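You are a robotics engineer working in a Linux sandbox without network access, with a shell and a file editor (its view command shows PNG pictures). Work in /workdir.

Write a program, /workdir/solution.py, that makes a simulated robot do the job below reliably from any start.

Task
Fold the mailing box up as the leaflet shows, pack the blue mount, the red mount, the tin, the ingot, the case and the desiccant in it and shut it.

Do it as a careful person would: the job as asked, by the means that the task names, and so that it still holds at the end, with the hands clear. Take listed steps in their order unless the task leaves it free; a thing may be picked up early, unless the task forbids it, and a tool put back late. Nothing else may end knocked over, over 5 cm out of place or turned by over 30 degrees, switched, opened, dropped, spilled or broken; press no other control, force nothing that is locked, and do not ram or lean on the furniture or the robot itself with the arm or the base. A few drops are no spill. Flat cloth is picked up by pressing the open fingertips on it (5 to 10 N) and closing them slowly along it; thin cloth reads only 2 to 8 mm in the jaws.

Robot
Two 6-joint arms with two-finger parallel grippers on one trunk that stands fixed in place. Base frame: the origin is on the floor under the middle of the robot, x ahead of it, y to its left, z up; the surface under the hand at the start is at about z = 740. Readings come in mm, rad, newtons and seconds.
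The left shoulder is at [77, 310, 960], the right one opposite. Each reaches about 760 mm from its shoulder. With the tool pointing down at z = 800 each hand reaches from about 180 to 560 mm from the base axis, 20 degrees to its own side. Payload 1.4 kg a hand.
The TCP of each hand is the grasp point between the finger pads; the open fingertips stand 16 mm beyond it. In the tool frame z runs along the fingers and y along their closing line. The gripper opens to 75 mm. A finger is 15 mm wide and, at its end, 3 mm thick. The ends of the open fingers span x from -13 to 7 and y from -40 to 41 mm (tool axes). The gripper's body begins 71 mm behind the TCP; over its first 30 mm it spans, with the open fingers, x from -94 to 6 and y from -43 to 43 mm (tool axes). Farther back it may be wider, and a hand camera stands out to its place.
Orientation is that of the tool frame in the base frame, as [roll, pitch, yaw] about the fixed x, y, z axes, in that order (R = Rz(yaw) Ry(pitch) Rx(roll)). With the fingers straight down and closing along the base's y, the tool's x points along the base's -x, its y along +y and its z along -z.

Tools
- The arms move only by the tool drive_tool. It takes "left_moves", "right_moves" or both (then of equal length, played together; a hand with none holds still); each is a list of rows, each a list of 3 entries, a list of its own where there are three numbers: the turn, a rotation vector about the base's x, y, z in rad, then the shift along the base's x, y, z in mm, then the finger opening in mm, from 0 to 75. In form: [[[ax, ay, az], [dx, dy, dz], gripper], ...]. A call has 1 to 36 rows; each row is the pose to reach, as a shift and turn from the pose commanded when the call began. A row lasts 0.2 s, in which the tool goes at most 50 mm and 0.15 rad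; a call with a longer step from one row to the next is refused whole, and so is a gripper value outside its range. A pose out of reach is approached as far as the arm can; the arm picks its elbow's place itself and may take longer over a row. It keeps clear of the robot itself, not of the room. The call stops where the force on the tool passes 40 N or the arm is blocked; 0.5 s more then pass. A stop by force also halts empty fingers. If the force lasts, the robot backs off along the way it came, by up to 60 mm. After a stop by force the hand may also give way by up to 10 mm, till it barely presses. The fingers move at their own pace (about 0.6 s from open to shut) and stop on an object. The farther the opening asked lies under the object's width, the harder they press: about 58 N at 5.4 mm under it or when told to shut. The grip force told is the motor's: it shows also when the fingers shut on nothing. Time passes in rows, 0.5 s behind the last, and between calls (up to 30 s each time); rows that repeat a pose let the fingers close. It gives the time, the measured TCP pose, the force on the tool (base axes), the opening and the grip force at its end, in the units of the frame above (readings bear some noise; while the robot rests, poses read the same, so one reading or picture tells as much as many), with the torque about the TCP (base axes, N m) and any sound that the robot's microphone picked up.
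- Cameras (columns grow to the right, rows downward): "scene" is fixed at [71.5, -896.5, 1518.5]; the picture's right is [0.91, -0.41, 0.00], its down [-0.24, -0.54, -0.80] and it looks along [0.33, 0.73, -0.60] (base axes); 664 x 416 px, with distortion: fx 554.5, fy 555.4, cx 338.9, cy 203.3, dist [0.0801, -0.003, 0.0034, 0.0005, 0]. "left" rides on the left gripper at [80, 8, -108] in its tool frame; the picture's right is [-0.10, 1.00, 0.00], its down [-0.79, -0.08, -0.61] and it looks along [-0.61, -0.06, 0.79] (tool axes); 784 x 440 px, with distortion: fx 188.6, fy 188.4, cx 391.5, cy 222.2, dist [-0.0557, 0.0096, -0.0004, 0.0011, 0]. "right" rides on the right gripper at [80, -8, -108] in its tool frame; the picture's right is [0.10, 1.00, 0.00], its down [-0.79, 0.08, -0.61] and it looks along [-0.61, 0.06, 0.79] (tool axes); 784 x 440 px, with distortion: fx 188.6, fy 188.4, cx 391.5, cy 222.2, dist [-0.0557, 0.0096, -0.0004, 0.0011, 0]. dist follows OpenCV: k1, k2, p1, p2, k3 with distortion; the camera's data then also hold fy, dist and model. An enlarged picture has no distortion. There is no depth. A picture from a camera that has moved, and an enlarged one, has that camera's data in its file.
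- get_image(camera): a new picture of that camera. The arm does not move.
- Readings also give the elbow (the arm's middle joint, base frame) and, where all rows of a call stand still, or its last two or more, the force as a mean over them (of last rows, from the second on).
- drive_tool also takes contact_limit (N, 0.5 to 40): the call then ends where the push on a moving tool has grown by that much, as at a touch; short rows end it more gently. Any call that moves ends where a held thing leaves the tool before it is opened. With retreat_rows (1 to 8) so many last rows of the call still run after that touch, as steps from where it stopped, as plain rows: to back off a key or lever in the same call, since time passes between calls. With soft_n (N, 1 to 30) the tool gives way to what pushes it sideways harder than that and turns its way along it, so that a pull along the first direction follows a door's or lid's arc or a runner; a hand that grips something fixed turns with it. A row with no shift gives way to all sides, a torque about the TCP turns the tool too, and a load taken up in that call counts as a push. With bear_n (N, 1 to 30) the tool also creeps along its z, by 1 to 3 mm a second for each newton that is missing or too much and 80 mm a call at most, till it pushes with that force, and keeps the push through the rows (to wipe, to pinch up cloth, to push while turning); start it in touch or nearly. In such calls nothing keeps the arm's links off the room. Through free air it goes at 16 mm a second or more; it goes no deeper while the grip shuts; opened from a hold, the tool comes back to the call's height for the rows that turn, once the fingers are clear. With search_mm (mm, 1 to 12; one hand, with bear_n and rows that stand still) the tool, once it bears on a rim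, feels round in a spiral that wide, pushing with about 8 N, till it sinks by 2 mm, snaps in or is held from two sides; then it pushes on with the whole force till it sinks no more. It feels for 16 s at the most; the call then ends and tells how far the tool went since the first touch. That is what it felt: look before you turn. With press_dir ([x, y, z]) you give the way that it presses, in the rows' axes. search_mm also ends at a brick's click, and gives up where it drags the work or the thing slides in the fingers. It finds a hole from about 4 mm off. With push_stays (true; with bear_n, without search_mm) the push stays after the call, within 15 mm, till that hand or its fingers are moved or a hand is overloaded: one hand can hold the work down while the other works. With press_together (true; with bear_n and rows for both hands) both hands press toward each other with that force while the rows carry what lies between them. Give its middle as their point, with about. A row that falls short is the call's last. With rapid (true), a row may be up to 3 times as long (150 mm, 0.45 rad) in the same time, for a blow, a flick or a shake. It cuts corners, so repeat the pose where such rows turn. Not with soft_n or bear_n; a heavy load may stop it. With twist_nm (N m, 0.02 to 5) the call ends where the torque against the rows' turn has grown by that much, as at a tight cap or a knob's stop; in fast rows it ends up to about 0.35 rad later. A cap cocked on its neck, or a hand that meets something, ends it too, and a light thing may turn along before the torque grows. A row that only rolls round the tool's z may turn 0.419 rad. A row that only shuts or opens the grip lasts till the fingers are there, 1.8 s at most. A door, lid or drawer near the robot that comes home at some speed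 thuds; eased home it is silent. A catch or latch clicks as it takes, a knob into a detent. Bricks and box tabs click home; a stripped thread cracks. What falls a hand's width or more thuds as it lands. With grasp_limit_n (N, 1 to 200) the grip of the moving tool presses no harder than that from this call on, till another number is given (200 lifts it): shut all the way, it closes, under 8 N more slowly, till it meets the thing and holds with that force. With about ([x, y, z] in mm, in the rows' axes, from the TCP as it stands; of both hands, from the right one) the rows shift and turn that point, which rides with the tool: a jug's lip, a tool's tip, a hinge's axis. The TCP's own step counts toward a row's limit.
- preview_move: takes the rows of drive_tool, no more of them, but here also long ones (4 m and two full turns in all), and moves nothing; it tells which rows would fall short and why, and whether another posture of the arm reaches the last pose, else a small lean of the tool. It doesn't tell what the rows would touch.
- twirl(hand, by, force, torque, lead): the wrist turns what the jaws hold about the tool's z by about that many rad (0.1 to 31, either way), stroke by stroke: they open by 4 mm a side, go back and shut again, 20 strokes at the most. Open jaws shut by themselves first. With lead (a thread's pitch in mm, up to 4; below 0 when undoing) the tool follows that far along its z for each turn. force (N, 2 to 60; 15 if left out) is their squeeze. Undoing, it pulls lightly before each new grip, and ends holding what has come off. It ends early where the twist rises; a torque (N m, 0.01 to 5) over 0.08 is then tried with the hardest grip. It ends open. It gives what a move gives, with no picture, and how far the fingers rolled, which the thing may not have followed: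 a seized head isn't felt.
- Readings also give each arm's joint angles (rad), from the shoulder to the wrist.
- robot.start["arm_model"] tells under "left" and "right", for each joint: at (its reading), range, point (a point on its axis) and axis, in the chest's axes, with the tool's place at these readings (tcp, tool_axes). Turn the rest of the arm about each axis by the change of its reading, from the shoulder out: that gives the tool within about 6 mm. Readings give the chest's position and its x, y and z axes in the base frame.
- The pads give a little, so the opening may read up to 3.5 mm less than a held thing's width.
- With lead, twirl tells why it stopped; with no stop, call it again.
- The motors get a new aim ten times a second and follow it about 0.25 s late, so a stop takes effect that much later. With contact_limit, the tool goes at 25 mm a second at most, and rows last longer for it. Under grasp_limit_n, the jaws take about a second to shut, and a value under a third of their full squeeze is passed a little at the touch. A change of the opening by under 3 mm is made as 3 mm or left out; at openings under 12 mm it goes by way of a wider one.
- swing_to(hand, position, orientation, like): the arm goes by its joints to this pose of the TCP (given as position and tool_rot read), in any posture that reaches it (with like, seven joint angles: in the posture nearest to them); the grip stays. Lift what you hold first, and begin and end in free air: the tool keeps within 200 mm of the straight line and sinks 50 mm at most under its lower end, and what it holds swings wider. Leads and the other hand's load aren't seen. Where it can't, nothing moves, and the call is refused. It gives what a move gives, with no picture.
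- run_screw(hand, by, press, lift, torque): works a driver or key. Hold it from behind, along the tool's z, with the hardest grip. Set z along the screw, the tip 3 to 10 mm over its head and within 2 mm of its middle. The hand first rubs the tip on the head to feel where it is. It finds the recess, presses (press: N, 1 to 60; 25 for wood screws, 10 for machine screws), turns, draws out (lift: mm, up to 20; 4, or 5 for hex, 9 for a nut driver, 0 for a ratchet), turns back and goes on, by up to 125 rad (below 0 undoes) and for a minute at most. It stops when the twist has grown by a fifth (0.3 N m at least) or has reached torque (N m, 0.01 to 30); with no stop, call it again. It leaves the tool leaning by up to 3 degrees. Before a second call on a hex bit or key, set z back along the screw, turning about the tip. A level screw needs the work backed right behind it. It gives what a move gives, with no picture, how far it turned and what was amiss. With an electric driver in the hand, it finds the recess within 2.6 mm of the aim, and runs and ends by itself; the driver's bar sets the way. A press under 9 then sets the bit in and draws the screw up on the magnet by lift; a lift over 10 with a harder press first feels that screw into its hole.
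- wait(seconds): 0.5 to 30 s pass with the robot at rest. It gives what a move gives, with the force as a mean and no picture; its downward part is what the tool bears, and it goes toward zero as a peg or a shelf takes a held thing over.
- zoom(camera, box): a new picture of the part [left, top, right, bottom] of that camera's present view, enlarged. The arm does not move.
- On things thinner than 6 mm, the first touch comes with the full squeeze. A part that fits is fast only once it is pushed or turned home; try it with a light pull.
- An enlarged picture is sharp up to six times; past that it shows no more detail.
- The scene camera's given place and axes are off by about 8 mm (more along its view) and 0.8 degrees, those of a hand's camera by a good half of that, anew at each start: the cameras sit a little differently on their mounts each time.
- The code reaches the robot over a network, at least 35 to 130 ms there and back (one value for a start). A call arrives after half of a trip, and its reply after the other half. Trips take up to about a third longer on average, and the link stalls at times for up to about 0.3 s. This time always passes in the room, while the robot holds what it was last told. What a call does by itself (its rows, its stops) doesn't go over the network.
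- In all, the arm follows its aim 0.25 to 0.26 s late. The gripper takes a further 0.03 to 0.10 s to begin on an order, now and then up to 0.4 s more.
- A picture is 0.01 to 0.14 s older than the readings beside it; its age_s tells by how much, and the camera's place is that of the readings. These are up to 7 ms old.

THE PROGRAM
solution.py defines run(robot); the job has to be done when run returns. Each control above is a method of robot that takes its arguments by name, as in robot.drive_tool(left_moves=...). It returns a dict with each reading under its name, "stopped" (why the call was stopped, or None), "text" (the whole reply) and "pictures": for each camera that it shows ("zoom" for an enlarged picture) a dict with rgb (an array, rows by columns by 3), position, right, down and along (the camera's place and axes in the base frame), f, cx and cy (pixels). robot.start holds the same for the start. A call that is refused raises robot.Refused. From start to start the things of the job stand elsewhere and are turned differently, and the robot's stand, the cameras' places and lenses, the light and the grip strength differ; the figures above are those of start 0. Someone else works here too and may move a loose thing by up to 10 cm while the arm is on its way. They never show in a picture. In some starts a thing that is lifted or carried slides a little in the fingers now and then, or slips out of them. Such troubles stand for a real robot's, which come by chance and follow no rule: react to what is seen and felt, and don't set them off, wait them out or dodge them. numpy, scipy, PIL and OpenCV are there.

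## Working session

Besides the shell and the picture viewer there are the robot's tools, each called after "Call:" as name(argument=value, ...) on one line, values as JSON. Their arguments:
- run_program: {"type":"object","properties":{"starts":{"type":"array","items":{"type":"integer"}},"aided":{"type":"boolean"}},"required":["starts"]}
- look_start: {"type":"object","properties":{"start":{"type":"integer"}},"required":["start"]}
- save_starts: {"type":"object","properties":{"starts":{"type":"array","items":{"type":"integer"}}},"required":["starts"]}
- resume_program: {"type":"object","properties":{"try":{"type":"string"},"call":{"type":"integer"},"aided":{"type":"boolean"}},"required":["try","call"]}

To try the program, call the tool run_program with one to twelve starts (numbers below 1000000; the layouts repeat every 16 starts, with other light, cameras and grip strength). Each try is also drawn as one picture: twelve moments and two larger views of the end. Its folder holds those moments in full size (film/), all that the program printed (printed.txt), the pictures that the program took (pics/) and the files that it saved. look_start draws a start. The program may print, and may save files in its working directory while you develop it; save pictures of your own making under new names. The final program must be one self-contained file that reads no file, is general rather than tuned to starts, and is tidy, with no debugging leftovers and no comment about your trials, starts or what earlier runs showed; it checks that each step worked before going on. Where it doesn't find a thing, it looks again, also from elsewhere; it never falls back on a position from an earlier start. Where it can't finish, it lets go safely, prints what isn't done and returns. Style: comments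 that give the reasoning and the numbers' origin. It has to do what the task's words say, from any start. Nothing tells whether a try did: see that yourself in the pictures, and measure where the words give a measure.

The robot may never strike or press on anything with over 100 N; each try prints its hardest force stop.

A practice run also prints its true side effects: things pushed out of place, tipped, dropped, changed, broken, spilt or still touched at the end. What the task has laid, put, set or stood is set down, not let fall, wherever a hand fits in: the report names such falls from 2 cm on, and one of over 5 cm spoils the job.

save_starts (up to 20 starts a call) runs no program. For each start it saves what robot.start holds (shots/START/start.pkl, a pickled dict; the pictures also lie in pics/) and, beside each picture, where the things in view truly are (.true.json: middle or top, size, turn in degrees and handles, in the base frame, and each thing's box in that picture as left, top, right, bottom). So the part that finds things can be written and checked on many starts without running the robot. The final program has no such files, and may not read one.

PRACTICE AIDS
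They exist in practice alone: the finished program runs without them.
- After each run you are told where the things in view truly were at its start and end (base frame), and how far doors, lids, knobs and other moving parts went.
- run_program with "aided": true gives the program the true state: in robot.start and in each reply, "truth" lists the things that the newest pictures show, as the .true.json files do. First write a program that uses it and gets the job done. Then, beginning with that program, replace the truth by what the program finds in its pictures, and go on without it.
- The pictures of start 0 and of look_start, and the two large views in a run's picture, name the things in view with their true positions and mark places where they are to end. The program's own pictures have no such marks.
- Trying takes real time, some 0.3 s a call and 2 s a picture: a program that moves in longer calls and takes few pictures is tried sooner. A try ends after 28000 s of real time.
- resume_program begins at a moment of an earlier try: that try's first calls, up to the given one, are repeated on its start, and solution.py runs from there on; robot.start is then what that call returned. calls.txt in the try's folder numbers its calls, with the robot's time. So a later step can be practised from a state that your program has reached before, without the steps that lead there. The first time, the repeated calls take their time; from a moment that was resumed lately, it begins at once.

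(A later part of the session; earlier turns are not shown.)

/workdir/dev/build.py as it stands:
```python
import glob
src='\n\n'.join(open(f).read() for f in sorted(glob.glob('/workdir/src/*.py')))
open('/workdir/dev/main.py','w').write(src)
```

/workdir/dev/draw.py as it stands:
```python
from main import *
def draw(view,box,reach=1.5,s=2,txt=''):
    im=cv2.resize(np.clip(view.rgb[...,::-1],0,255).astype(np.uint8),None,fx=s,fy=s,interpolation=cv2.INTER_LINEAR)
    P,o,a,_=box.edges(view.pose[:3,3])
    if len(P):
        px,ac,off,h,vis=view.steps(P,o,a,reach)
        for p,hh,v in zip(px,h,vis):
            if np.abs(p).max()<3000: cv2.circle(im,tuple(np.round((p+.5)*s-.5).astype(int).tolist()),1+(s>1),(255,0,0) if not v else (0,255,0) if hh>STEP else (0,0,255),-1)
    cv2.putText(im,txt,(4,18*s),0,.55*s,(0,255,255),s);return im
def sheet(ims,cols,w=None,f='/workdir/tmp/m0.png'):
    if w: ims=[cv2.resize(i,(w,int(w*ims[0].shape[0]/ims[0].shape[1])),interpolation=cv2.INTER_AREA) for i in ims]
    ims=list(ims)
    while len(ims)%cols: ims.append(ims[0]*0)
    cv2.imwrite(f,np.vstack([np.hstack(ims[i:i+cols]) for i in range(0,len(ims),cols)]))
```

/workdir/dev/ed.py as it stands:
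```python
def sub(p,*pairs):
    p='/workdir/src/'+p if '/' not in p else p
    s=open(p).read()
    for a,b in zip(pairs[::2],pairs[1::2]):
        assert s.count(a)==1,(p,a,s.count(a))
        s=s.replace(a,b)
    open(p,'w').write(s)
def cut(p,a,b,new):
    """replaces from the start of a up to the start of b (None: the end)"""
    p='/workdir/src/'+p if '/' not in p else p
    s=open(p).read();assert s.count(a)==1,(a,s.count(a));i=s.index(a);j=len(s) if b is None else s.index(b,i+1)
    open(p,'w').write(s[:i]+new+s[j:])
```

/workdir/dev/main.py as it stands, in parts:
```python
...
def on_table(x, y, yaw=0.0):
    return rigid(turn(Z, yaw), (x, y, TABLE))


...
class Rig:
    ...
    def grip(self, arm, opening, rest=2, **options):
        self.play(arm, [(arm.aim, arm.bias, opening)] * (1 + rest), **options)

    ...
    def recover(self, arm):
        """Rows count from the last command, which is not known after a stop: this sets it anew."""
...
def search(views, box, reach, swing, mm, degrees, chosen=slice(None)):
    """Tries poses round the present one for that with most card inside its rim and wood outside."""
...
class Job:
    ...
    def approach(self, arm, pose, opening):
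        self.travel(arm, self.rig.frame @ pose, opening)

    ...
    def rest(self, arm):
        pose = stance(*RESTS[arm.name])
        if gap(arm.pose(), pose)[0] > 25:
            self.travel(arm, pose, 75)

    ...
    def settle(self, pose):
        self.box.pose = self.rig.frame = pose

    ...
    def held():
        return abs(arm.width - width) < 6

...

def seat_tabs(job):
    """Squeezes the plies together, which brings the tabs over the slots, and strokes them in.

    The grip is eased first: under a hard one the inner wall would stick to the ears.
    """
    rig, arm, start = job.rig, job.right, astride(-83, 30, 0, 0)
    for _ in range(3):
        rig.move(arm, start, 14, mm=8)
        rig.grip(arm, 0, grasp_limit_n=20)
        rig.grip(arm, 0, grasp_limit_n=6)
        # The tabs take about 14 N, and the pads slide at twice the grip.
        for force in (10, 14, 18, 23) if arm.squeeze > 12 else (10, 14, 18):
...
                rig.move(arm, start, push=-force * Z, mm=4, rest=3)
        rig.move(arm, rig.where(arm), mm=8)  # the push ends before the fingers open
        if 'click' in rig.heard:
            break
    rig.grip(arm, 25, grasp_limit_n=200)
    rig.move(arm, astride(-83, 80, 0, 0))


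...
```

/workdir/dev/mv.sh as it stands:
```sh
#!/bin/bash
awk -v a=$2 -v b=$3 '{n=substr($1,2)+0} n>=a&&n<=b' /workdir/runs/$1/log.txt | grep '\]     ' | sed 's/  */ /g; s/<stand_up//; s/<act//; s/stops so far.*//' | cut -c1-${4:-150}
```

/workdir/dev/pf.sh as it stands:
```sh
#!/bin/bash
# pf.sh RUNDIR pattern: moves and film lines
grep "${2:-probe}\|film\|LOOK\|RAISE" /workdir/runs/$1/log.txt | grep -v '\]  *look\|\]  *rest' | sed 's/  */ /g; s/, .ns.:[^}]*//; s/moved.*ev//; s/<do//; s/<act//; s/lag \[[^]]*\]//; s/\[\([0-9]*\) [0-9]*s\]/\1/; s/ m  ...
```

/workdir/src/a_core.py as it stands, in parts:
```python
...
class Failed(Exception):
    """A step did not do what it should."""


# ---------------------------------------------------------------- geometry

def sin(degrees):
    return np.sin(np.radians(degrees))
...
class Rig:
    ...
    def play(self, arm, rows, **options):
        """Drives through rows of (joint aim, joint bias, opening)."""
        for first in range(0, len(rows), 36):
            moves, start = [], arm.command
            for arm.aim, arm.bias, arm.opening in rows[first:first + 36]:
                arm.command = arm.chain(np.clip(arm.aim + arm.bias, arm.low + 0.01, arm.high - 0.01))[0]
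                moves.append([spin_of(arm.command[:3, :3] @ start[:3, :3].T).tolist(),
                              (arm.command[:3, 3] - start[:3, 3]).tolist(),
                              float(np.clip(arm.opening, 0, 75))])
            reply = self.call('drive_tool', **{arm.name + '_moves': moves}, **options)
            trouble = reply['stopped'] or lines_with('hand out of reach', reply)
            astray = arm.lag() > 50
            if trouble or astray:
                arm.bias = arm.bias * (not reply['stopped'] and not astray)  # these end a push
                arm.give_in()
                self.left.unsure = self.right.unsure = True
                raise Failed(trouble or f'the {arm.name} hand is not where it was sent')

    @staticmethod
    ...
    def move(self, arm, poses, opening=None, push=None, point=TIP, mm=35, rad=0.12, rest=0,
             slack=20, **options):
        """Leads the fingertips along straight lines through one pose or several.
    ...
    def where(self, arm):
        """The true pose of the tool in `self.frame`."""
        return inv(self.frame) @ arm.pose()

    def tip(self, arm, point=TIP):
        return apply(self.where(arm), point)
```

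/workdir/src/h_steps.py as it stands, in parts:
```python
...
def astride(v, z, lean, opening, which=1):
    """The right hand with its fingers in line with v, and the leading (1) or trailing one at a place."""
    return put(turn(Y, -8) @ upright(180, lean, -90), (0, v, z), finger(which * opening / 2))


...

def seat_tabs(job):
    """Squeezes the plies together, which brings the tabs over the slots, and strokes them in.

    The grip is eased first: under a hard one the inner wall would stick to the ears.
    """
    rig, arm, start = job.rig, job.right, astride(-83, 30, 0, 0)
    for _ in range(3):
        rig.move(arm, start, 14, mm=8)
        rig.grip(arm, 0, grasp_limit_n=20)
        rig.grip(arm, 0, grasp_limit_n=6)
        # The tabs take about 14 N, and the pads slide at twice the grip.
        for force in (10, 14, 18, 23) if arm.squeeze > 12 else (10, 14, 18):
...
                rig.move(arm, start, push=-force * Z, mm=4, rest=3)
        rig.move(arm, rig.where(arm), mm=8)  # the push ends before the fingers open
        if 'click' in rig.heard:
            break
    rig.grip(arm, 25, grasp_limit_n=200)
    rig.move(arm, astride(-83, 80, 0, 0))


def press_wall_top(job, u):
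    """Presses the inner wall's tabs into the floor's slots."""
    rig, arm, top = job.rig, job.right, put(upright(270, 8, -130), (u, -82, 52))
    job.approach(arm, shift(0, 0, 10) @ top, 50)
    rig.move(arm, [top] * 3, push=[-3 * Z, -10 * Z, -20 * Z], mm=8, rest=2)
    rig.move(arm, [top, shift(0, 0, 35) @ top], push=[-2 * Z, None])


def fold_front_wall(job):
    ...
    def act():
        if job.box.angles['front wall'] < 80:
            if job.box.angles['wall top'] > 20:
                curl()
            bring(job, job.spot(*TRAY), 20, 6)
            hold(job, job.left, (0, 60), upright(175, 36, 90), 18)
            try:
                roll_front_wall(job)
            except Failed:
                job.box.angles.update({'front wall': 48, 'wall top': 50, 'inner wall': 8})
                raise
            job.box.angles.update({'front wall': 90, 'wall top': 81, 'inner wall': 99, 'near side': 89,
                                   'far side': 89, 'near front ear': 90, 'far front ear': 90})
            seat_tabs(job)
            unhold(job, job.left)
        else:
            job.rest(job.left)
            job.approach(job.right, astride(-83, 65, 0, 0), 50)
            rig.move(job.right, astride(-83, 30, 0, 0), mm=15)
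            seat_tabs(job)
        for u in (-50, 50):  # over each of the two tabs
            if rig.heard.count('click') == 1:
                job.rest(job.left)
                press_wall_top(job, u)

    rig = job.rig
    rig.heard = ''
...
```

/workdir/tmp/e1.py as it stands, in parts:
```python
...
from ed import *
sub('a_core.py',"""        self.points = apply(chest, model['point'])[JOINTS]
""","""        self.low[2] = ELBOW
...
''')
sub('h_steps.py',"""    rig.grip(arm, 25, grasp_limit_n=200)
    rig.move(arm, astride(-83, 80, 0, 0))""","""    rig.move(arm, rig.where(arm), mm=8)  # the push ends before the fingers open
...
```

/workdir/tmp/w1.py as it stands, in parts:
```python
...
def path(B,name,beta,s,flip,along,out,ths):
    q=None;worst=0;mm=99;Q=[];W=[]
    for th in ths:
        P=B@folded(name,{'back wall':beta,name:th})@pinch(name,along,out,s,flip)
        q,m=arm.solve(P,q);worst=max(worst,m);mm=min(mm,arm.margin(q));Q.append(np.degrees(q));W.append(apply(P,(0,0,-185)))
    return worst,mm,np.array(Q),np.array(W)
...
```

```bash
cd /workdir; dev/pf.sh 098_start114 'seat_tabs\|roll_front\|follow' 120 | grep -v 'LOOK.*\(side\|ear\|wing\|back\)' | sed 's/seat_tabs/st/; s/ r tip//' | awk '/roll_front/{f=1} f' | head -75
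```

```text
408 roll_front_wall:1646 [ 4. -207.8 78.8]  o 3.9 g 0.2 F [-3.6, -0.9, 1.4] stops sofa 1, the hardest at 40 N
409 roll_front_wall:1646 [ 3.6 -207.6 29.7]  o 3.9 g 0.1 F [0.0, -0.3, 1.7] stops sofa 1, the hardest at 40 N
410 follow:1639<roll_front_wall [ 0.3 -104.5 85.1]  o 46.4 g 0.1 F [-2.5, -3.9, -0.8] stops sofa 1, the hardest at
411 follow:1639<roll_front_wall [ 0.2 -92.6 83.6]  o 46.0 g 0.0 F [-1.7, -6.2, 2.0] stops sofa 1, the hardest at 4
412 follow:1639<roll_front_wall [ -0.1 -89.2 82.5]  o 46.2 g 0.0 F [0.3, -3.4, 4.0] stops sofa 1, the hardest at 4
413 follow:1639<roll_front_wall [ -0. -82.8 77.4]  o 46.4 g 0.0 F [-1.7, -3.2, 5.4] stops sofa 1, the hardest at 4
414 follow:1639<roll_front_wall [ 0.2 -74.6 64.4]  o 46.5 g 0.1 F [-1.0, -1.7, 5.5] stops sofa 1, the hardest at 4
415 follow:1639<roll_front_wall [ 1.1 -72.2 52.8]  o 46.6 g 0.4 F [-0.5, -0.5, 4.5] stops sofa 1, the hardest at 4
416 follow:1639<roll_front_wall [ 0.2 -73.4 38.3]  o 43.6 g 0.7 F [-2.1, -1.4, 4.6] stops sofa 1, the hardest at 4
417 follow:1639<roll_front_wall [ -1.2 -79.2 25.8]  o 43.6 g 1.1 F [0.4, 1.2, 7.9] stops sofa 1, the hardest at 40
418 follow:1639<roll_front_wall [ -4.8 -80.6 7.3]  o 37.0 g 0.9 F [0.2, 1.6, 3.9] stops sofa 1, the hardest at 40 
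419 roll_front_wall:1661 [ -4.8 -79.8 4.9]  o 10.0 g 14.3 F [-0.1, 0.3, 5.6] stops sofa 1, the hardest at 40 N
420 roll_front_wall:1662 [ -3.8 -83.7 15.6]  o 25.9 g 0.2 F [2.3, 2.1, -1.2] stops sofa 1, the hardest at 40 N
421 st:1672 [ -3.2 -81.2 25.6]  o 13.9 g 0.5 F [1.3, 1.9, -2.1] stops sofa 1, the hardest at 40 N
422 st:1673 [ -3. -80.8 24.7]  o 8.8 g 22.6 F [0.4, 0.7, -0.1] stops sofa 1, the hardest at 40 N
423 st:1674 [ -3. -80.8 24.7]  o 8.8 g 22.5 F [0.3, 0.4, -0.7] stops sofa 1, the hardest at 40 N
424 st:1678 [ -3.5 -82.1 22.9]  o 8.8 g 22.7 F [-2.0, -0.6, 7.0] stops sofa 1, the hardest at 40 N
425 st:1678 [ -3.9 -82.6 21.2]  o 8.8 g 22.2 F [-0.7, -0.1, 10.2] stops sofa 1, the hardest at 40 N
426 st:1678 [ -4.1 -82.8 20.9]  o 8.8 g 22.8 F [1.1, 2.2, 14.8] stops sofa 1, the hardest at 40 N
427 st:1678 [ -4.8 -83.5 19.4]  o 8.8 g 22.7 F [0.2, 2.5, 18.8] stops sofa 1, the hardest at 40 N
428 st:1679 [ -2.9 -80.1 24.6]  o 8.8 g 22.3 F [5.4, 5.2, 1.0] stops sofa 1, the hardest at 40 N
429 st:1672 [ -2.4 -82. 25.2]  o 13.9 g 0.0 F [2.7, 3.2, -1.0] stops sofa 1, the hardest at 40 N
430 st:1673 [ -2.3 -80.7 25.2]  o 8.8 g 23.3 F [2.5, 3.6, -0.6] stops sofa 1, the hardest at 40 N
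431 st:1674 [ -2.3 -80.7 25.2]  o 8.8 g 23.6 F [1.6, 2.9, 0.7] stops sofa 1, the hardest at 40 N
432 st:1678 [ -3.7 -82.7 22.5]  o 8.8 g 22.9 F [-1.0, 0.0, 7.3] stops sofa 1, the hardest at 40 N
433 st:1678 [ -3.1 -82.3 22.2]  o 8.8 g 23.4 F [0.5, 2.3, 11.7] stops sofa 1, the hardest at 40 N
434 st:1678 [ -3.3 -83. 21.2]  o 8.8 g 23.1 F [0.0, 1.3, 14.8] stops sofa 1, the hardest at 40 N
435 st:1678 [ -4.4 -84. 19.8]  o 8.8 g 23.5 F [-1.0, 0.3, 18.8] stops sofa 1, the hardest at 40 N
436 st:1679 [ -2.2 -81.1 24.5]  o 8.8 g 23.6 F [0.7, 1.6, 1.5] stops sofa 1, the hardest at 40 N
437 st:1672 [ -2.7 -82. 25.3]  o 13.8 g 0.0 F [7.0, 6.7, -3.0] stops sofa 1, the hardest at 40 N
438 st:1673 [ -2.6 -81.4 25.1]  o 8.8 g 23.2 F [-0.2, 0.9, 0.5] stops sofa 1, the hardest at 40 N
439 st:1674 [ -2.6 -81.4 25.1]  o 8.8 g 23.7 F [-0.9, 0.2, -0.3] stops sofa 1, the hardest at 40 N
440 st:1678 [ -2.4 -82.6 23.2]  o 8.8 g 23.5 F [-1.9, -1.3, 7.4] stops sofa 1, the hardest at 40 N
441 st:1678 [ -2.7 -82.9 22.4]  o 8.8 g 23.5 F [-1.7, 0.3, 10.5] stops sofa 1, the hardest at 40 N
442 st:1678 [ -3. -83.8 21.1]  o 8.8 g 23.0 F [-2.0, 0.2, 14.9] stops sofa 1, the hardest at 40 N
443 st:1678 [ -4. -84.3 20.1]  o 8.8 g 23.1 F [-1.2, 0.2, 17.9] stops sofa 1, the hardest at 40 N
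444 st:1679 [ -2.2 -81.9 23.8]  o 8.8 g 23.1 F [-6.0, -6.5, 1.0] stops sofa 1, the hardest at 40 N
445 st:1682 [ -2.8 -82.6 22.6]  o 24.9 g 0.1 F [-1.1, -1.1, 0.1] stops sofa 1, the hardest at 40 N
446 st:1683 [ -2.1 -82.4 74.2]  o 24.9 g 0.0 F [-2.1, -0.6, -2.3] stops sofa 1, the hardest at 40 N
461 LOOK look:928<repeat True [397.6 120.9 0.6]  [709.3 776. ] {'frontwall (55, 51.8), 'walltop (80, 51.6), 'innerwall (
473 LOOK look:928<curl True [398.2 120.5 0.6]  [713.8 785. ] {'frontwall (53, 51.8), 'walltop (80, 51.6), 'innerwall (99
477 roll_front_wall:1652 [ -1.2 -115. 85.3]  o 74.8 g 0.1 F [6.7, 1.3, -1.1] stops sofa 1, the hardest at 40 N
478 roll_front_wall:1652 [ -1. -115.2 61. ]  o 74.8 g 0.0 F [-6.1, -2.0, 4.0] stops sofa 1, the hardest at 40 N
479 roll_front_wall:1654 [ 1.8 -63.6 47. ]  o 43.4 g 1.0 F [-2.0, -4.2, -1.4] stops sofa 1, the hardest at 40 N
480 follow:1639<roll_front_wall [ 0.3 -75.3 32. ]  o 43.4 g 0.6 F [0.8, 0.4, 2.9] stops sofa 1, the hardest at 40 
481 follow:1639<roll_front_wall [ -7.2 -88.6 7.1]  o 43.4 g 0.4 F [-1.7, -0.5, 0.6] stops sofa 1, the hardest at 4
482 roll_front_wall:1661 [ -7.9 -80.6 1.7]  o 9.2 g 7.3 F [1.4, 2.5, 4.0] stops sofa 1, the hardest at 40 N
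483 roll_front_wall:1662 [ -3.3 -82.8 15.2]  o 26.2 g 0.2 F [0.3, 0.5, -1.2] stops sofa 1, the hardest at 40 N
484 st:1672 [ -2.5 -81.3 25.9]  o 14.2 g 0.1 F [-1.7, -1.3, -1.5] stops sofa 1, the hardest at 40 N
485 st:1673 [ -2.1 -81.4 25.5]  o 8.8 g 23.2 F [-2.2, -1.4, 0.2] stops sofa 1, the hardest at 40 N
486 st:1674 [ -2.1 -81.4 25.5]  o 8.8 g 23.0 F [-1.7, -1.1, -1.2] stops sofa 1, the hardest at 40 N
487 st:1678 [ -2.1 -81.9 23.9]  o 8.8 g 23.3 F [1.5, 1.0, 8.0] stops sofa 1, the hardest at 40 N
488 st:1678 [ -2.2 -82.6 23.2]  o 8.8 g 22.7 F [-1.2, -0.5, 10.9] stops sofa 1, the hardest at 40 N
489 st:1678 [ -2.8 -82.7 21.8]  o 9.0 g 22.8 F [0.3, 1.1, 15.7] stops sofa 1, the hardest at 40 N
490 st:1678 [ -2.9 -83. 21.2]  o 9.0 g 23.1 F [1.4, 2.9, 20.6] stops sofa 1, the hardest at 40 N
491 st:1679 [ -2.1 -81.4 25.2]  o 9.0 g 22.9 F [8.2, 9.2, 0.7] stops sofa 1, the hardest at 40 N
492 st:1672 [ -1.9 -82.6 25.3]  o 13.9 g 0.0 F [1.8, 2.0, -2.8] stops sofa 1, the hardest at 40 N
493 st:1673 [ -1. -80.4 25.8]  o 8.8 g 24.4 F [0.6, 0.3, 0.7] stops sofa 1, the hardest at 40 N
494 st:1674 [ -1. -80.4 25.8]  o 8.8 g 24.1 F [-0.5, -0.1, 0.2] stops sofa 1, the hardest at 40 N
495 st:1678 [ -2.4 -81.7 23.2]  o 8.8 g 25.3 F [1.8, 2.5, 7.7] stops sofa 1, the hardest at 40 N
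496 st:1678 [ -2.4 -82.4 22.1]  o 9.0 g 25.2 F [0.9, 2.2, 11.5] stops sofa 1, the hardest at 40 N
497 st:1678 [ -2.6 -82.8 21.3]  o 9.0 g 24.7 F [0.3, 1.6, 14.0] stops sofa 1, the hardest at 40 N
498 st:1678 [ -2.6 -83.3 20.7]  o 9.0 g 23.9 F [2.0, 2.7, 18.6] stops sofa 1, the hardest at 40 N
499 st:1679 [ -0.9 -81.5 25. ]  o 9.0 g 24.8 F [3.6, 4.7, 1.1] stops sofa 1, the hardest at 40 N
500 st:1672 [ -1.3 -82.4 25.9]  o 13.9 g 0.2 F [1.9, 2.5, -0.7] stops sofa 1, the hardest at 40 N
501 st:1673 [ -1.3 -81.2 25.9]  o 9.0 g 22.9 F [-2.6, -0.4, 1.2] stops sofa 1, the hardest at 40 N
502 st:1674 [ -1.3 -81.2 25.9]  o 9.0 g 23.7 F [-1.7, -0.7, 0.0] stops sofa 1, the hardest at 40 N
503 st:1678 [ -2.1 -82.7 23.2]  o 9.0 g 24.2 F [3.6, 3.9, 8.5] stops sofa 1, the hardest at 40 N
504 st:1678 [ -1.8 -82.8 22.3]  o 9.0 g 23.5 F [2.3, 3.6, 11.2] stops sofa 1, the hardest at 40 N
505 st:1678 [ -2.5 -83.5 21.6]  o 9.0 g 24.0 F [0.7, 3.1, 14.3] stops sofa 1, the hardest at 40 N
506 st:1678 [ -3.4 -83.2 20.7]  o 9.0 g 23.7 F [-0.5, 1.3, 19.5] stops sofa 1, the hardest at 40 N
507 st:1679 [ -3.1 -80.2 24.5]  o 9.0 g 23.8 F [-3.9, -5.8, 2.4] stops sofa 1, the hardest at 40 N
508 st:1682 [ -4.2 -80.8 24. ]  o 25.1 g 0.1 F [0.7, -0.5, 0.6] stops sofa 1, the hardest at 40 N
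509 st:1683 [ -3.7 -81.6 75.9]  o 25.1 g 0.1 F [-1.2, -1.7, -1.1] stops sofa 1, the hardest at 40 N
524 LOOK look:928<repeat True [398.4 120.3 0.9]  [759.9 825. ] {'frontwall (89, 89.5), 'walltop (81, 78.0)} 0.9s
```

```bash
cd /workdir; for r in runs/098*; do echo -n "$(basename $r): "; grep 'seat_tabs' $r/log.txt | python3 -c "
import sys,re
o=[]
for l in sys.stdin:
    ln=re.search(r'seat_tabs:(\d+)',l)[1];w,g=re.search(r' o (\S+) g (\S+)',l).groups();fz=re.search(r'F \[[^,]*,[^,]*, ([^\]]*)',l)[1]
    if ln=='1673': o.append('| %s/%s'%(w,g))
    if ln=='1674': o.append('>%s/%s'%(w,g))
    if 'heard' in l: o.append('CLICK%d@%s:%s/%s'%(l.count('click'),ln,fz,g))
print(*o)"; done; grep -h 'roll_front_wall:1661' runs/098*/log.txt | grep -o ' o .* g [0-9.]*' | tr '\n' ';'
```

```text
098_start112: | 8.7/32.4 >8.7/32.2 | 8.7/38.3 >8.7/37.9 | 9.0/20.7 >9.0/20.6 | 9.0/19.6 >9.0/19.7 | 9.3/15.9 >9.3/9.0 CLICK2@1678:10.4/9.3
098_start114: | 8.8/22.6 >8.8/22.5 | 8.8/23.3 >8.8/23.6 | 8.8/23.2 >8.8/23.7 | 8.8/23.2 >8.8/23.0 | 8.8/24.4 >8.8/24.1 | 9.0/22.9 >9.0/23.7 | 9.2/20.6 >9.2/20.5 | 9.2/23.9 >9.2/24.0 | 9.2/25.3 >9.2/24.7 | 9.0/23.9 >9.0/24.0 | 9.0/24.7 >9.0/25.2 CLICK2@1679:0.4/25.4
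098_start117: | 9.1/20.9 >9.1/20.9 | 9.1/23.7 CLICK2@1673:0.4/23.7 >9.1/24.4
098_start118: | 9.0/17.4 >9.3/7.9 CLICK2@1678:11.3/8.7
098_start120: | 9.0/17.2 >9.3/7.7 CLICK2@1678:7.8/7.4
098_start131: | 9.4/19.3 >9.4/19.5 CLICK2@1678:11.1/8.0
098_start141: | 8.7/18.9 >8.7/18.7 | 9.1/21.1 >9.5/6.9 CLICK2@1678:7.6/7.3
098_start143: | 8.8/37.3 >8.8/37.4 | 8.8/38.4 >8.8/38.0 CLICK2@1678:14.2/38.9
098_start147: | 8.6/37.2 >8.6/37.0 | 8.9/20.0 >8.9/19.7 CLICK2@1679:1.3/21.5
098_start151: | 9.0/34.0 >9.0/34.6 | 9.0/33.9 >9.0/33.7 | 9.2/18.2 CLICK2@1673:-0.2/18.2 >9.2/18.2
 o 8.4 g 49.4; o 10.0 g 14.3; o 9.2 g 7.3; o 8.4 g 49.6; o 9.0 g 18.3; o 9.0 g 20.4; o 9.0 g 20.2; o 8.7 g 28.5; o 8.6 g 50.7; o 8.9 g 12.6; o 9.5 g 11.2;
```

```bash
cd /workdir; cat > dev/cfg.py <<'E'
FILM=[]
TOL=8
NEXT='end'
CAMS=[]
CK='098_start114/ck_fold_front_wall'
from main import *
import main as m
def probe(job):
    rig,arm=job.rig,job.right
    job.settle(on_table(398,120.5,.6))
    rig.recover(arm)
    for w in (10.5,10,9.6,9.2,8.9,8.6,8.3,8,7.5,9.2,8.9,8.6):
        rig.grip(arm,14,1);rig.grip(arm,w,2,grasp_limit_n=200);m.say('probe',w,arm.width,arm.squeeze,rig.heard.count('click'))
def steps(m,S,first): return [probe]
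E
sed -n '420,423p' runs/098_start114/calls.txt
```

```text
420 696.8 s drive_tool
421 697.8 s drive_tool
422 699.3 s drive_tool
423 700.5 s drive_tool
```

Call:
resume_program(try="098_start114", call=421, aided=true)

```text
start 114: the program ran to its end; ended at 746 s after 42 calls; force stops 1, the hardest at 40 N; side effects: none; picture: runs/099_start114/film.png
truly, at the start (base frame, mm): mailing box middle [363.0, 121.0, 741.0], turned -15.0 degrees; blue mount middle [325.0, -118.0, 749.0], turned 123.0 degrees; mailing box inside top [364.0, 123.0, 743.0], turned -15.0 degrees; red mount middle [447.0, -154.0, 749.0], turned -4.0 degrees; tin middle [226.0, -216.0, 750.0], turned -33.0 degrees; ingot middle [425.0, -288.0, 748.0], turned 118.0 degrees; case middle [521.0, -114.0, 749.0], turned 45.0 degrees; desiccant middle [522.0, -42.0, 751.0], turned 105.0 degrees; mailing box left front ear middle [217.0, 44.0, 741.0], turned to -0.0 degrees (shut 90.0, open 0.0); mailing box front wall middle [334.0, 14.0, 741.0], turned to -0.0 degrees (shut 90.0, open 0.0); mailing box wall top middle [327.0, -12.0, 741.0], turned to -0.0 degrees (shut 90.0, open 0.0); mailing box left side middle [247.0, 153.0, 741.0], turned to 0.0 degrees (shut 90.0, open 0.0); mailing box inner wall middle [320.0, -38.0, 741.0], turned to 0.0 degrees (shut 90.0, open 0.0); mailing box right front ear middle [450.0, -19.0, 741.0], turned to -0.0 degrees (shut 90.0, open 0.0); mailing box left back ear middle [276.0, 259.0, 741.0], turned to 0.0 degrees (shut 90.0, open 0.0); mailing box back wall middle [392.0, 228.0, 741.0], turned to -0.0 degrees (shut 90.0, open 0.0)
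truly, at the end (base frame, mm): mailing box middle [389.0, 128.0, 741.0], turned 1.0 degrees; blue mount middle [324.0, -151.0, 749.0], turned 122.0 degrees; mailing box inside top [389.0, 130.0, 743.0], turned 1.0 degrees; red mount middle [447.0, -154.0, 749.0], turned -4.0 degrees; tin middle [226.0, -216.0, 750.0], turned -33.0 degrees; ingot middle [425.0, -288.0, 748.0], turned 118.0 degrees; case middle [492.0, -234.0, 749.0], turned 99.0 degrees; desiccant middle [311.0, -257.0, 751.0], turned -21.0 degrees; mailing box wall top middle [391.0, 44.0, 791.0], turned to 73.6 degrees (shut 90.0, open 0.0); mailing box inner wall middle [391.0, 48.0, 768.0], turned to 105.2 degrees (shut 90.0, open 0.0); mailing box front wall middle [391.0, 41.0, 766.0], turned to 89.7 degrees (shut 90.0, open 0.0); mailing box left front ear middle [323.0, 43.0, 766.0], turned to 89.6 degrees (shut 90.0, open 0.0); mailing box back wall middle [386.0, 239.0, 742.0], turned to 0.0 degrees (shut 90.0, open 0.0); mailing box right front ear middle [458.0, 46.0, 766.0], turned to 89.6 degrees (shut 90.0, open 0.0); mailing box left back ear middle [285.0, 235.0, 765.0], turned to -8.9 degrees (shut 90.0, open 0.0); mailing box right back ear middle [488.0, 240.0, 765.0], turned to -10.4 degrees (shut 90.0, open 0.0)
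truly, parts that move: mailing box left front ear turns from 90 (shut) to 0 (open) degrees: -0 at the start, -22 to 145.9 on the way, 89.6 at the end; mailing box front wall turns from 90 (shut) to 0 (open) degrees: -0 at the start, -0.7 to 90.9 on the way, 89.7 at the end; mailing box wall top turns from 90 (shut) to 0 (open) degrees: -0 at the start, -0.1 to 97.7 on the way, 73.6 at the end; mailing box left side turns from 90 (shut) to 0 (open) degrees: 0 at the start, 0 to 145.7 on the way, 88.5 at the end; mailing box inner wall turns from 90 (shut) to 0 (open) degrees: 0 at the start, 0 to 108.7 on the way, 105.2 at the end; mailing box right front ear turns from 90 (shut) to 0 (open) degrees: -0 at the start, -25 to 146 on the way, 89.6 at the end; mailing box left back ear turns from 90 (shut) to 0 (open) degrees: 0 at the start, -22.4 to 0.2 on the way, -8.9 at the end; mailing box back wall turns from 90 (shut) to 0 (open) degrees: -0 at the start, -1.9 to 0.3 on the way, 0 at the end
```

```bash
cd /workdir; grep '\] probe\|RAISE\|FAIL' runs/099_start114/log.txt | cut -c1-200;  grep 'probe:' runs/099_start114/log.txt | head -3
```

```text
[408 702s] probe 10.5 10.2 0.7 0
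[410 704s] probe 10 10.3 0.1 0
[412 708s] RAISE row 3 (right hand): the held thing left the tool; the commanded pose is now the measured one grip:345 probe:13 do:1941 run:96
[424 719s] probe 10.5 10.7 0.2 0
[426 722s] probe 10 9.4 0.1 0
[428 724s] probe 9.6 9.0 0.1 0
[430 726s] probe 9.2 9.9 0.1 0
[432 729s] probe 8.9 9.8 0.0 0
[434 731s] probe 8.6 9.6 0.0 0
[436 734s] probe 8.3 9.2 0.1 0
[438 736s] probe 8 8.4 0.1 0
[440 739s] probe 7.5 6.8 0.1 0
[442 741s] probe 9.2 9.6 0.1 0
[444 744s] probe 8.9 9.3 0.1 0
[446 746s] probe 8.6 8.5 0.0 0
[407 701s]     probe:13<do r tip [ -3.6 -81.7  24.2] lag [-0.8  0.1 -0.5] o 13.9 g 0.1 F [0.1, 0.0, -0.4] m 39  stops so far: 1, the hardest at 40 N
[408 702s]     probe:13<do r tip [ -3.  -79.6  24.3] lag [-0.2  2.2 -0.4] o 10.2 g 0.7 F [0.3, -0.5, -0.4] m 39  stops so far: 1, the hardest at 40 N
[409 703s]     probe:13<do r tip [ -3.5 -80.6  23.6] lag [-0.7  1.2 -1.1] o 14.2 g 0.1 F [1.6, 1.4, -0.2] m 39  stops so far: 1, the hardest at 40 N
```

```bash
cd /workdir; python3 - <<'E'
import sys;sys.path.insert(0,'dev')
from ed import *
sub('a_core.py','''    """A step did not do what it should."""
''','''    """A step did not do what it should."""


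class Slipped(Failed):
    """A move was stopped since the fingers lost touch with what they held."""
''',"""                raise Failed(trouble or f'the {arm.name} hand is not where it was sent')
""","""                kind = Slipped if 'left the tool' in trouble else Failed
                raise kind(trouble or f'the {arm.name} hand is not where it was sent')
""")
cut('h_steps.py',"def seat_tabs(job):","def press_wall_top",'''def seat_tabs(job):
    """Squeezes the plies together, which brings the tabs over the slots, and strokes them in.

    That takes a grip of about 10 N: under a hard one the inner wall sticks to the ears. The jaws
    land some 0.6 mm off what is asked, which makes 6 N, so the grip is tried till it reads right.
    """
    rig, arm, start, opening = job.rig, job.right, astride(-83, 30, 0, 0), 8.7
    for _ in range(12):
        with contextlib.suppress(Slipped):
            rig.move(arm, start, 14, mm=8)
            rig.grip(arm, opening, grasp_limit_n=200)
            opening += np.clip(arm.squeeze - 10, -8, 8) / 20
            for force in (10, 14, 18, 23) if 4 < arm.squeeze < 18 else ():
                if rig.heard.count('click') < 2 and rig.tip(arm)[2] > 14:  # else it has slid down
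                    rig.move(arm, start, push=-force * Z, mm=4, rest=3)
            rig.move(arm, rig.where(arm), mm=8)  # the push ends before the fingers open
        if 'click' in rig.heard:
            break
    rig.grip(arm, 25)
    rig.move(arm, astride(-83, 80, 0, 0))


''')
sub('h_steps.py',"""        else:
            job.rest(job.left)
            job.approach(job.right, astride(-83, 65, 0, 0), 50)
            rig.move(job.right, astride(-83, 30, 0, 0), mm=15)
            seat_tabs(job)
        for u in (-50, 50):  # over each of the two tabs
            if rig.heard.count('click') == 1:
                job.rest(job.left)
                press_wall_top(job, u)
""","""        else:  # the tabs stand in the slots' mouths, or beside them
            press_wall_top(job, 0)
            if 'click' not in rig.heard:
                job.approach(job.right, astride(-83, 65, 0, 0), 50)
                rig.move(job.right, astride(-83, 30, 0, 0), mm=15)
                seat_tabs(job)
        for u in (-50, 50):  # over each of the two tabs
            if rig.heard.count('click') == 1:
                press_wall_top(job, u)
""","""(u, -82, 52))
""","""(u, -82, 52))
    job.rest(job.left)
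""")
E
s(){ dev/mv.sh $1 $2 $3 200 | sed 's/<stand_up//; s/<act//; s/<g//; s/ l tip//; s/lag \(\[[^]]*\]\)/L\1/; s/\[\([0-9]*\) [0-9]*s\]/\1/; s/stopped.*/STOP/' ; grep -h 'FORK\|LOOK' runs/$1/log.txt | awk -v a=$2 -v b=$4 '{n=substr($1,2)+0} n>=a-1&&n<=b' | sed 's/  */ /g; s/moved.*ev//' | cut -c1-150; }; s 098_start112 225 233 250; echo; s 098_start114 188 196 212; echo; s 098_start118 177 181 200; echo; s 098_start143 200 204 220
```

```text
225 fork:1425 [112.7 13.8 48. ] L[0.8 3.8 1.4] o 74.7 g 0.0 F [-8.3, 3.9, -0.1] m 20 
226 fork:1425 [113. 12.9 40.9] L[1.1 2.9 3.8] o 74.7 g 0.0 F [-0.2, -0.3, 1.0] m 21 
227 fork:1427 [108.1 12.6 5.1] L[ 9.2 2.6 -0.1] o 75.0 g 0.5 F [8.8, -4.0, 3.0] m 31 
228 fork:1430 [102.3 11.8 -1.8] L[-5.5 -0.9 -4.1] o 74.4 g 0.0 F [5.2, 0.4, 20.2] m 40 
229 fork:1432 [99.9 12.3 -1.8] L[-8. -0.3 -4.2] o 68.2 g 13.2 F [7.0, -2.2, 19.1] m 40 
230 fork:1436 [94.6 11.7 11.8] L[-9.6 -1. -6.6] o 52.4 g 4.4 F [1.4, 1.1, 16.4] m 46 
232 fork:1443 [185.6 -8.5 70.4] L[ 80.2 -19.3 53.7] o 49.3 g 0.1 F [-4.7, 3.2, -0.1] m 41 
233 film {'fs': 27.1} [353.0, 129.0, 742.0] -15.0
[224 336s] LOOK look:928<repeat True [340.3 135. -12.7]  [257.4 259. ] {'far side': (20, 19.8)} 0.3s
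[246 373s] LOOK look:928<repeat True [353.1 127.7 -14.3]  [700. 703.] {'far side': (29, 27.1)} 0.6s

188 fork:1425 [110.2 12.2 49.2] L[-0.3 2.2 -0.6] o 74.8 g 0.0 F [-5.9, 3.9, -0.6] m 18 
189 fork:1425 [110.4 11.5 41.6] L[-0.2 1.5 1.3] o 74.8 g 0.1 F [-1.2, 1.6, 0.7] m 19 
190 fork:1427 [108.7 11.3 6.4] L[11.2 1.3 1.2] o 75.0 g 0.4 F [-0.2, 1.6, 4.6] m 29 
191 fork:1430 [104.8 11.3 1.9] L[-3.7 -0. -0.5] o 74.2 g 0.2 F [1.6, 1.1, 21.2] m 37 
192 fork:1432 [100.7 11.5 0.7] L[-7.8 0.2 -1.7] o 66.5 g 10.1 F [4.6, -1.7, 21.3] m 37 
193 fork:1436 [92.6 12.1 12.5] L[-12.3 0.8 -5.6] o 54.3 g 3.7 F [4.7, -0.1, 18.0] m 47 
195 fork:1443 [178.3 1.9 73. ] L[72.8 -9.6 54.9] o 55.4 g 0.1 F [0.8, -1.7, 0.3] m 43 
196 film {'fs': 28.6} [313.0, 128.0, 741.0] -19.0
[187 282s] LOOK look:928<repeat True [331.3 117.4 -18.8]  [285.3 288. ] {'far side': (24, 22.0)} 0.3s
[209 318s] LOOK look:928<repeat True [321.8 122.3 -19.6]  [742.9 762. ] {'far side': (30, 28.6)} 0.6s

177 fork:1425 [114.5 19.4 30.6] L[0.3 1.4 2.1] o 74.9 g 0.0 F [-0.1, 0.1, 0.7] m 15 
178 fork:1427 [108.9 18.5 4.3] L[ 7.8 0.6 -1. ] o 74.9 g 0.1 F [-3.5, 0.3, 2.6] m 15 
179 fork:1430 [103.9 15.1 -1.9] L[-4.8 -3.5 -4.3] o 74.2 g 0.0 F [8.5, -6.2, 19.5] m 15 
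180 fork:1432 [102.4 15.9 -1.3] L[-6.3 -2.6 -3.7] o 70.4 g 13.8 F [3.9, -4.3, 19.8] m 15 
181 fork:1436 [108.4 18. 20.1] L[ 3.5 -0.5 1.1] o 52.2 g 0.0 F [1.1, 0.4, 2.2] m 12 STOP
[198 295s] LOOK look:928<repeat True [328.7 249.2 -34.6]  [807.4 821. ] {'far side': (20, 20.1)} 0.7s

200 fork:1425 [113.2 12.6 40.6] L[1.4 2.6 3.3] o 74.9 g 0.1 F [-0.4, -0.1, 0.4] m 23 
201 fork:1427 [108.9 11.3 6.2] L[10.1 1.3 1. ] o 74.9 g 0.1 F [-6.7, 5.2, 3.8] m 32 
202 fork:1430 [103.6 11.7 -1. ] L[-5. 0.4 -3.3] o 74.6 g 0.0 F [4.4, -1.7, 20.9] m 41 
203 fork:1432 [101.7 11.6 -0.4] L[-6.9 0.3 -2.7] o 68.1 g 12.5 F [4.9, -2.3, 19.7] m 41 
204 fork:1436 [108.3 12.4 20.9] L[3.3 1.1 2.4] o 51.5 g 0.1 F [0.9, -0.9, -0.3] m 44 STOP
```

```bash
cd /workdir && ls && python3 dev/build.py && cp tmp/cfg_all.py dev/cfg.py && cat dev/cfg.py && wc -l src/*.py dev/main.py && cat dev/exp.py
```

```text
dev
old
pics
runs
shots
solution.py
src
start0
tmp
FILM=[]
TOL=8
NEXT='end'
CAMS=[]
def steps(m,S,first): return S[first:]
   386 src/a_core.py
   142 src/b_box.py
   158 src/c_sight.py
   136 src/d_things.py
   243 src/e_job.py
   249 src/f_carry.py
   238 src/g_fold.py
   370 src/h_steps.py
    30 src/z_run.py
  1968 dev/main.py
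  3920 total
"""dev harness: logs, checkpoints, truth comparison"""
import sys,os,glob,pickle,time,traceback,inspect
import main
from main import *
from draw import draw
np.set_printoptions(precision=1,suppress=True,linewidth=200)
import cfg
LOG=open('log.txt','w');FULL=open('full.txt','w');N=[0];T={};NOW={};TM=[0]
def say(*a): print(f'[{N[0]} {TM[0]:.0f}s]',*a,file=LOG,flush=True)
main.say=say
def who():
    f=sys._getframe(2);o=[]
    while f and len(o)<2:
        if f.f_code.co_filename.endswith(('main.py','cfg.py')) and f.f_code.co_name not in('call','play','move','swing','grip','steer','view','wait','travel','approach','rise','clamp','<listcomp>'): o.append(f.f_code.co_name+(f':{f.f_lineno}' if not o else ''))
        f=f.f_back
    return '<'.join(o)
TRUE={n:'mailing box '+n.replace('near','left').replace('far','right').replace('wing','lid wing').replace('flap','lid flap') for n in HINGES}
_call=Rig.call
def call(s,name,**k):
    try: r=_call(s,name,**k)
    except Failed: N[0]+=1;raise
    print(N[0]+1,name,np.round(s.left.command[:3,3],1),np.round(s.right.command[:3,3],1),np.degrees(s.left.aim+s.left.bias),r['text'] if name!='get_image' else '',file=FULL,flush=True);N[0]+=1;TM[0]=r.get('t',TM[0])
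    if 'truth' in r and r.get('pictures'):
        for t in r['truth']: T[t['name']]=t;NOW[t['name']]=t
    if name=='drive_tool':
        a=s.left if 'left_moves' in k else s.right
        ex=[l for l in r['text'].split('\n') if not l.startswith(('t:','left_','right_','chest','left joints','right joints'))]
        say('   ',who(),a.name[0],'tip',s.tip(a),'lag',s.tip(a)-apply(inv(s.frame)@a.pose(a.aim),TIP),'o',a.width,'g',r[a.name+'_grip_force'],'F',r[a.name+'_contact_force'],'m',round(a.margin(a.joints)),r['stopped'] or '',*[e[:200] for e in ex])
        if cfg.FILM and any(w in who() for w in cfg.FILM): film(s)
    return r
Rig.call=call
SC={}
main.film=lambda s: film(s)
def film(s,p=(0,0,20),w=110):
    if not SC: return
    v=SC['v'];c=v.project(apply(s.frame,p)[None])[0][0];c=np.clip(c,[w,w*.62],[663-w,415-w*.62])
    r=s.robot.zoom(camera='scene',box=[int(x) for x in(c[0]-w,c[1]-w*.62,c[0]+w,c[1]+w*.62)]);N[0]+=1
    t={t['name']:t for t in r.get('truth',[])}
    for c in getattr(cfg,'CAMS',[]):
        t.update({t['name']:t for t in s.robot.get_image(camera=c).get('truth',[])});N[0]+=1
    b=t.get('mailing box',{})
    say('      film',{''.join(w[0] for w in n.split()):t[m]['now'] for n,m in TRUE.items() if m in t and abs(t[m]['now'])>1},b.get('centre'),b.get('yaw'))
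_track=main.track
def track(views,box,hinges):
    d=pickle.dumps(([(v.picture,v.pose) for v in views],box.pose,dict(box.angles),hinges,dict(NOW)))
    t0=time.process_time();p0=box.place;ok=_track(views,box,hinges);b=NOW.get('mailing box')
    err={n:(round(box.angles[n]),NOW[m]['now']) for n,m in TRUE.items() if m in NOW and (n in hinges or abs(box.angles[n]-NOW[m]['now'])>3)}
    e=box.place-[*b['centre'][:2],b['yaw']] if b else np.zeros(3)
    say('LOOK',who(),ok,box.place,'moved',box.place-p0,'err',e,'ev',np.array(evidence(views,box)),err or {n:round(box.angles[n]) for n in hinges},f'{time.process_time()-t0:.1f}s')
    os.makedirs('looks',exist_ok=True);open(f'looks/{N[0]:04d}.pkl','wb').write(d);NOW.clear()
    return ok
main.track=track
_vi=View.__init__
def vi(s,p,pose): _vi(s,p,pose);s.picture=p
View.__init__=vi
def wrapf(name,after):
    f=getattr(main,name)
    def g(*a,**k):
        r=f(*a,**k);after(r,*a,**k);return r
    setattr(main,name,g)
wrapf('fit_arm',lambda r,arm,box,s,d,n,f=None: f is not None and say('FIT',arm.name,r,arm.errors,box.place))
wrapf('measure_room',lambda r,job,v: say('ROOM',job.near,job.far,job.leaflet_end,job.offset))
def itemerr(job): return [(i.name[:4],i.pose[:2,3]-T[i.name]['centre'][:2] if i.name in T else i.pose[:2,3],*([] if i.round or i.name not in T else [round(wrap(heading(i.pose[:3,0])-T[i.name]['yaw'],180))])) for i in job.items if i.pose is not None]
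wrapf('survey',lambda r,job: say('SURVEY',*itemerr(job)))
wrapf('spy',lambda r,job,item,t: say('SPY',r,[e for e in itemerr(job) if e[0]==item.name[:4]]))
wrapf('transfer',lambda r,job,item,g: say('TRANSFER',item.name,r,item.pose[:3,3]))
_lg=Job.let_go
def lg(s): say('LETGO');film(s.rig);_lg(s)
Job.let_go=lg
wrapf('fork',lambda r,job,n,*a: say('FORK',n,job.w,round(job.box.angles[n])))
def fi(s,*a):
    Exception.__init__(s,*a);f=sys._getframe(1);o=[]
    while f and len(o)<5: o.append(f'{f.f_code.co_name}:{f.f_lineno}');f=f.f_back
    say('RAISE',str(a[0]).replace('stopped in ','')[:190],*o[1:])
Failed.__init__=fi
Arm.unsure=False
def key(r): return f"{r['t']:.1f}_{r['left_position'][0]:.0f}_{r['right_position'][1]:.0f}"
def run(robot):
    first=0
    if robot.start['t']==0:
        job=Job(robot);p=robot.start['pictures']['scene'];SC['v']=View(p,camera_pose(p));SC['v'].picture=None
    else:
        c=[pickle.load(open(f,'rb')) for f in (glob.glob('/workdir/runs/'+cfg.CK+'*') if getattr(cfg,'CK',None) else [f for f in glob.glob('/workdir/runs/*/ck_*.pkl') if abs(float(f.split('_')[-1][:-4])-robot.start['t'])<cfg.TOL])]
        d=min(c,key=lambda d:np.abs(d[0].left.reading[:3,3]-robot.start['left_position']).sum()+np.abs(d[0].right.reading[:3,3]-robot.start['right_position']).sum()+abs(d[5]-robot.start['t']))
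        job,name,N[0],sc,t,TM[0]=d;SC.update(sc);T.update(t);job.rig.robot=robot;first=[s.__name__ for s in STEPS].index(name) if name!='end' else len(STEPS)
        for it,new in zip(job.items,make_items()): it.slot=new.slot
        if getattr(cfg,'CK',None) and abs(TM[0]-robot.start['t'])>8:
            r=job.rig.call('wait',seconds=.5)
            for a in (job.left,job.right): a.bias=np.zeros(6);a.opening=a.width;a.give_in()
    steps=cfg.steps(main,STEPS,first)
    try:
        for i,step in enumerate(steps+[None]):
            name=step.__name__ if step else (STEPS[STEPS.index(steps[-1])+1].__name__ if steps[-1] in STEPS[:-1] else cfg.NEXT)
            job.rig.robot=None;pickle.dump((job,name,N[0],SC,T,TM[0]),open(f'ck_{name}_{N[0]}_{TM[0]:.1f}.pkl','wb'));job.rig.robot=robot
            say('STEP',name,f'cpu {time.process_time():.0f}')
            if step: do(job,step)
        say('DONE')
    except Exception as e:
        say('FAILED',repr(e),*traceback.format_tb(e.__traceback__)[-4:] if not isinstance(e,Failed) else [f.name+':'+str(f.lineno) for f in traceback.extract_tb(e.__traceback__)]);film(job.rig)
```

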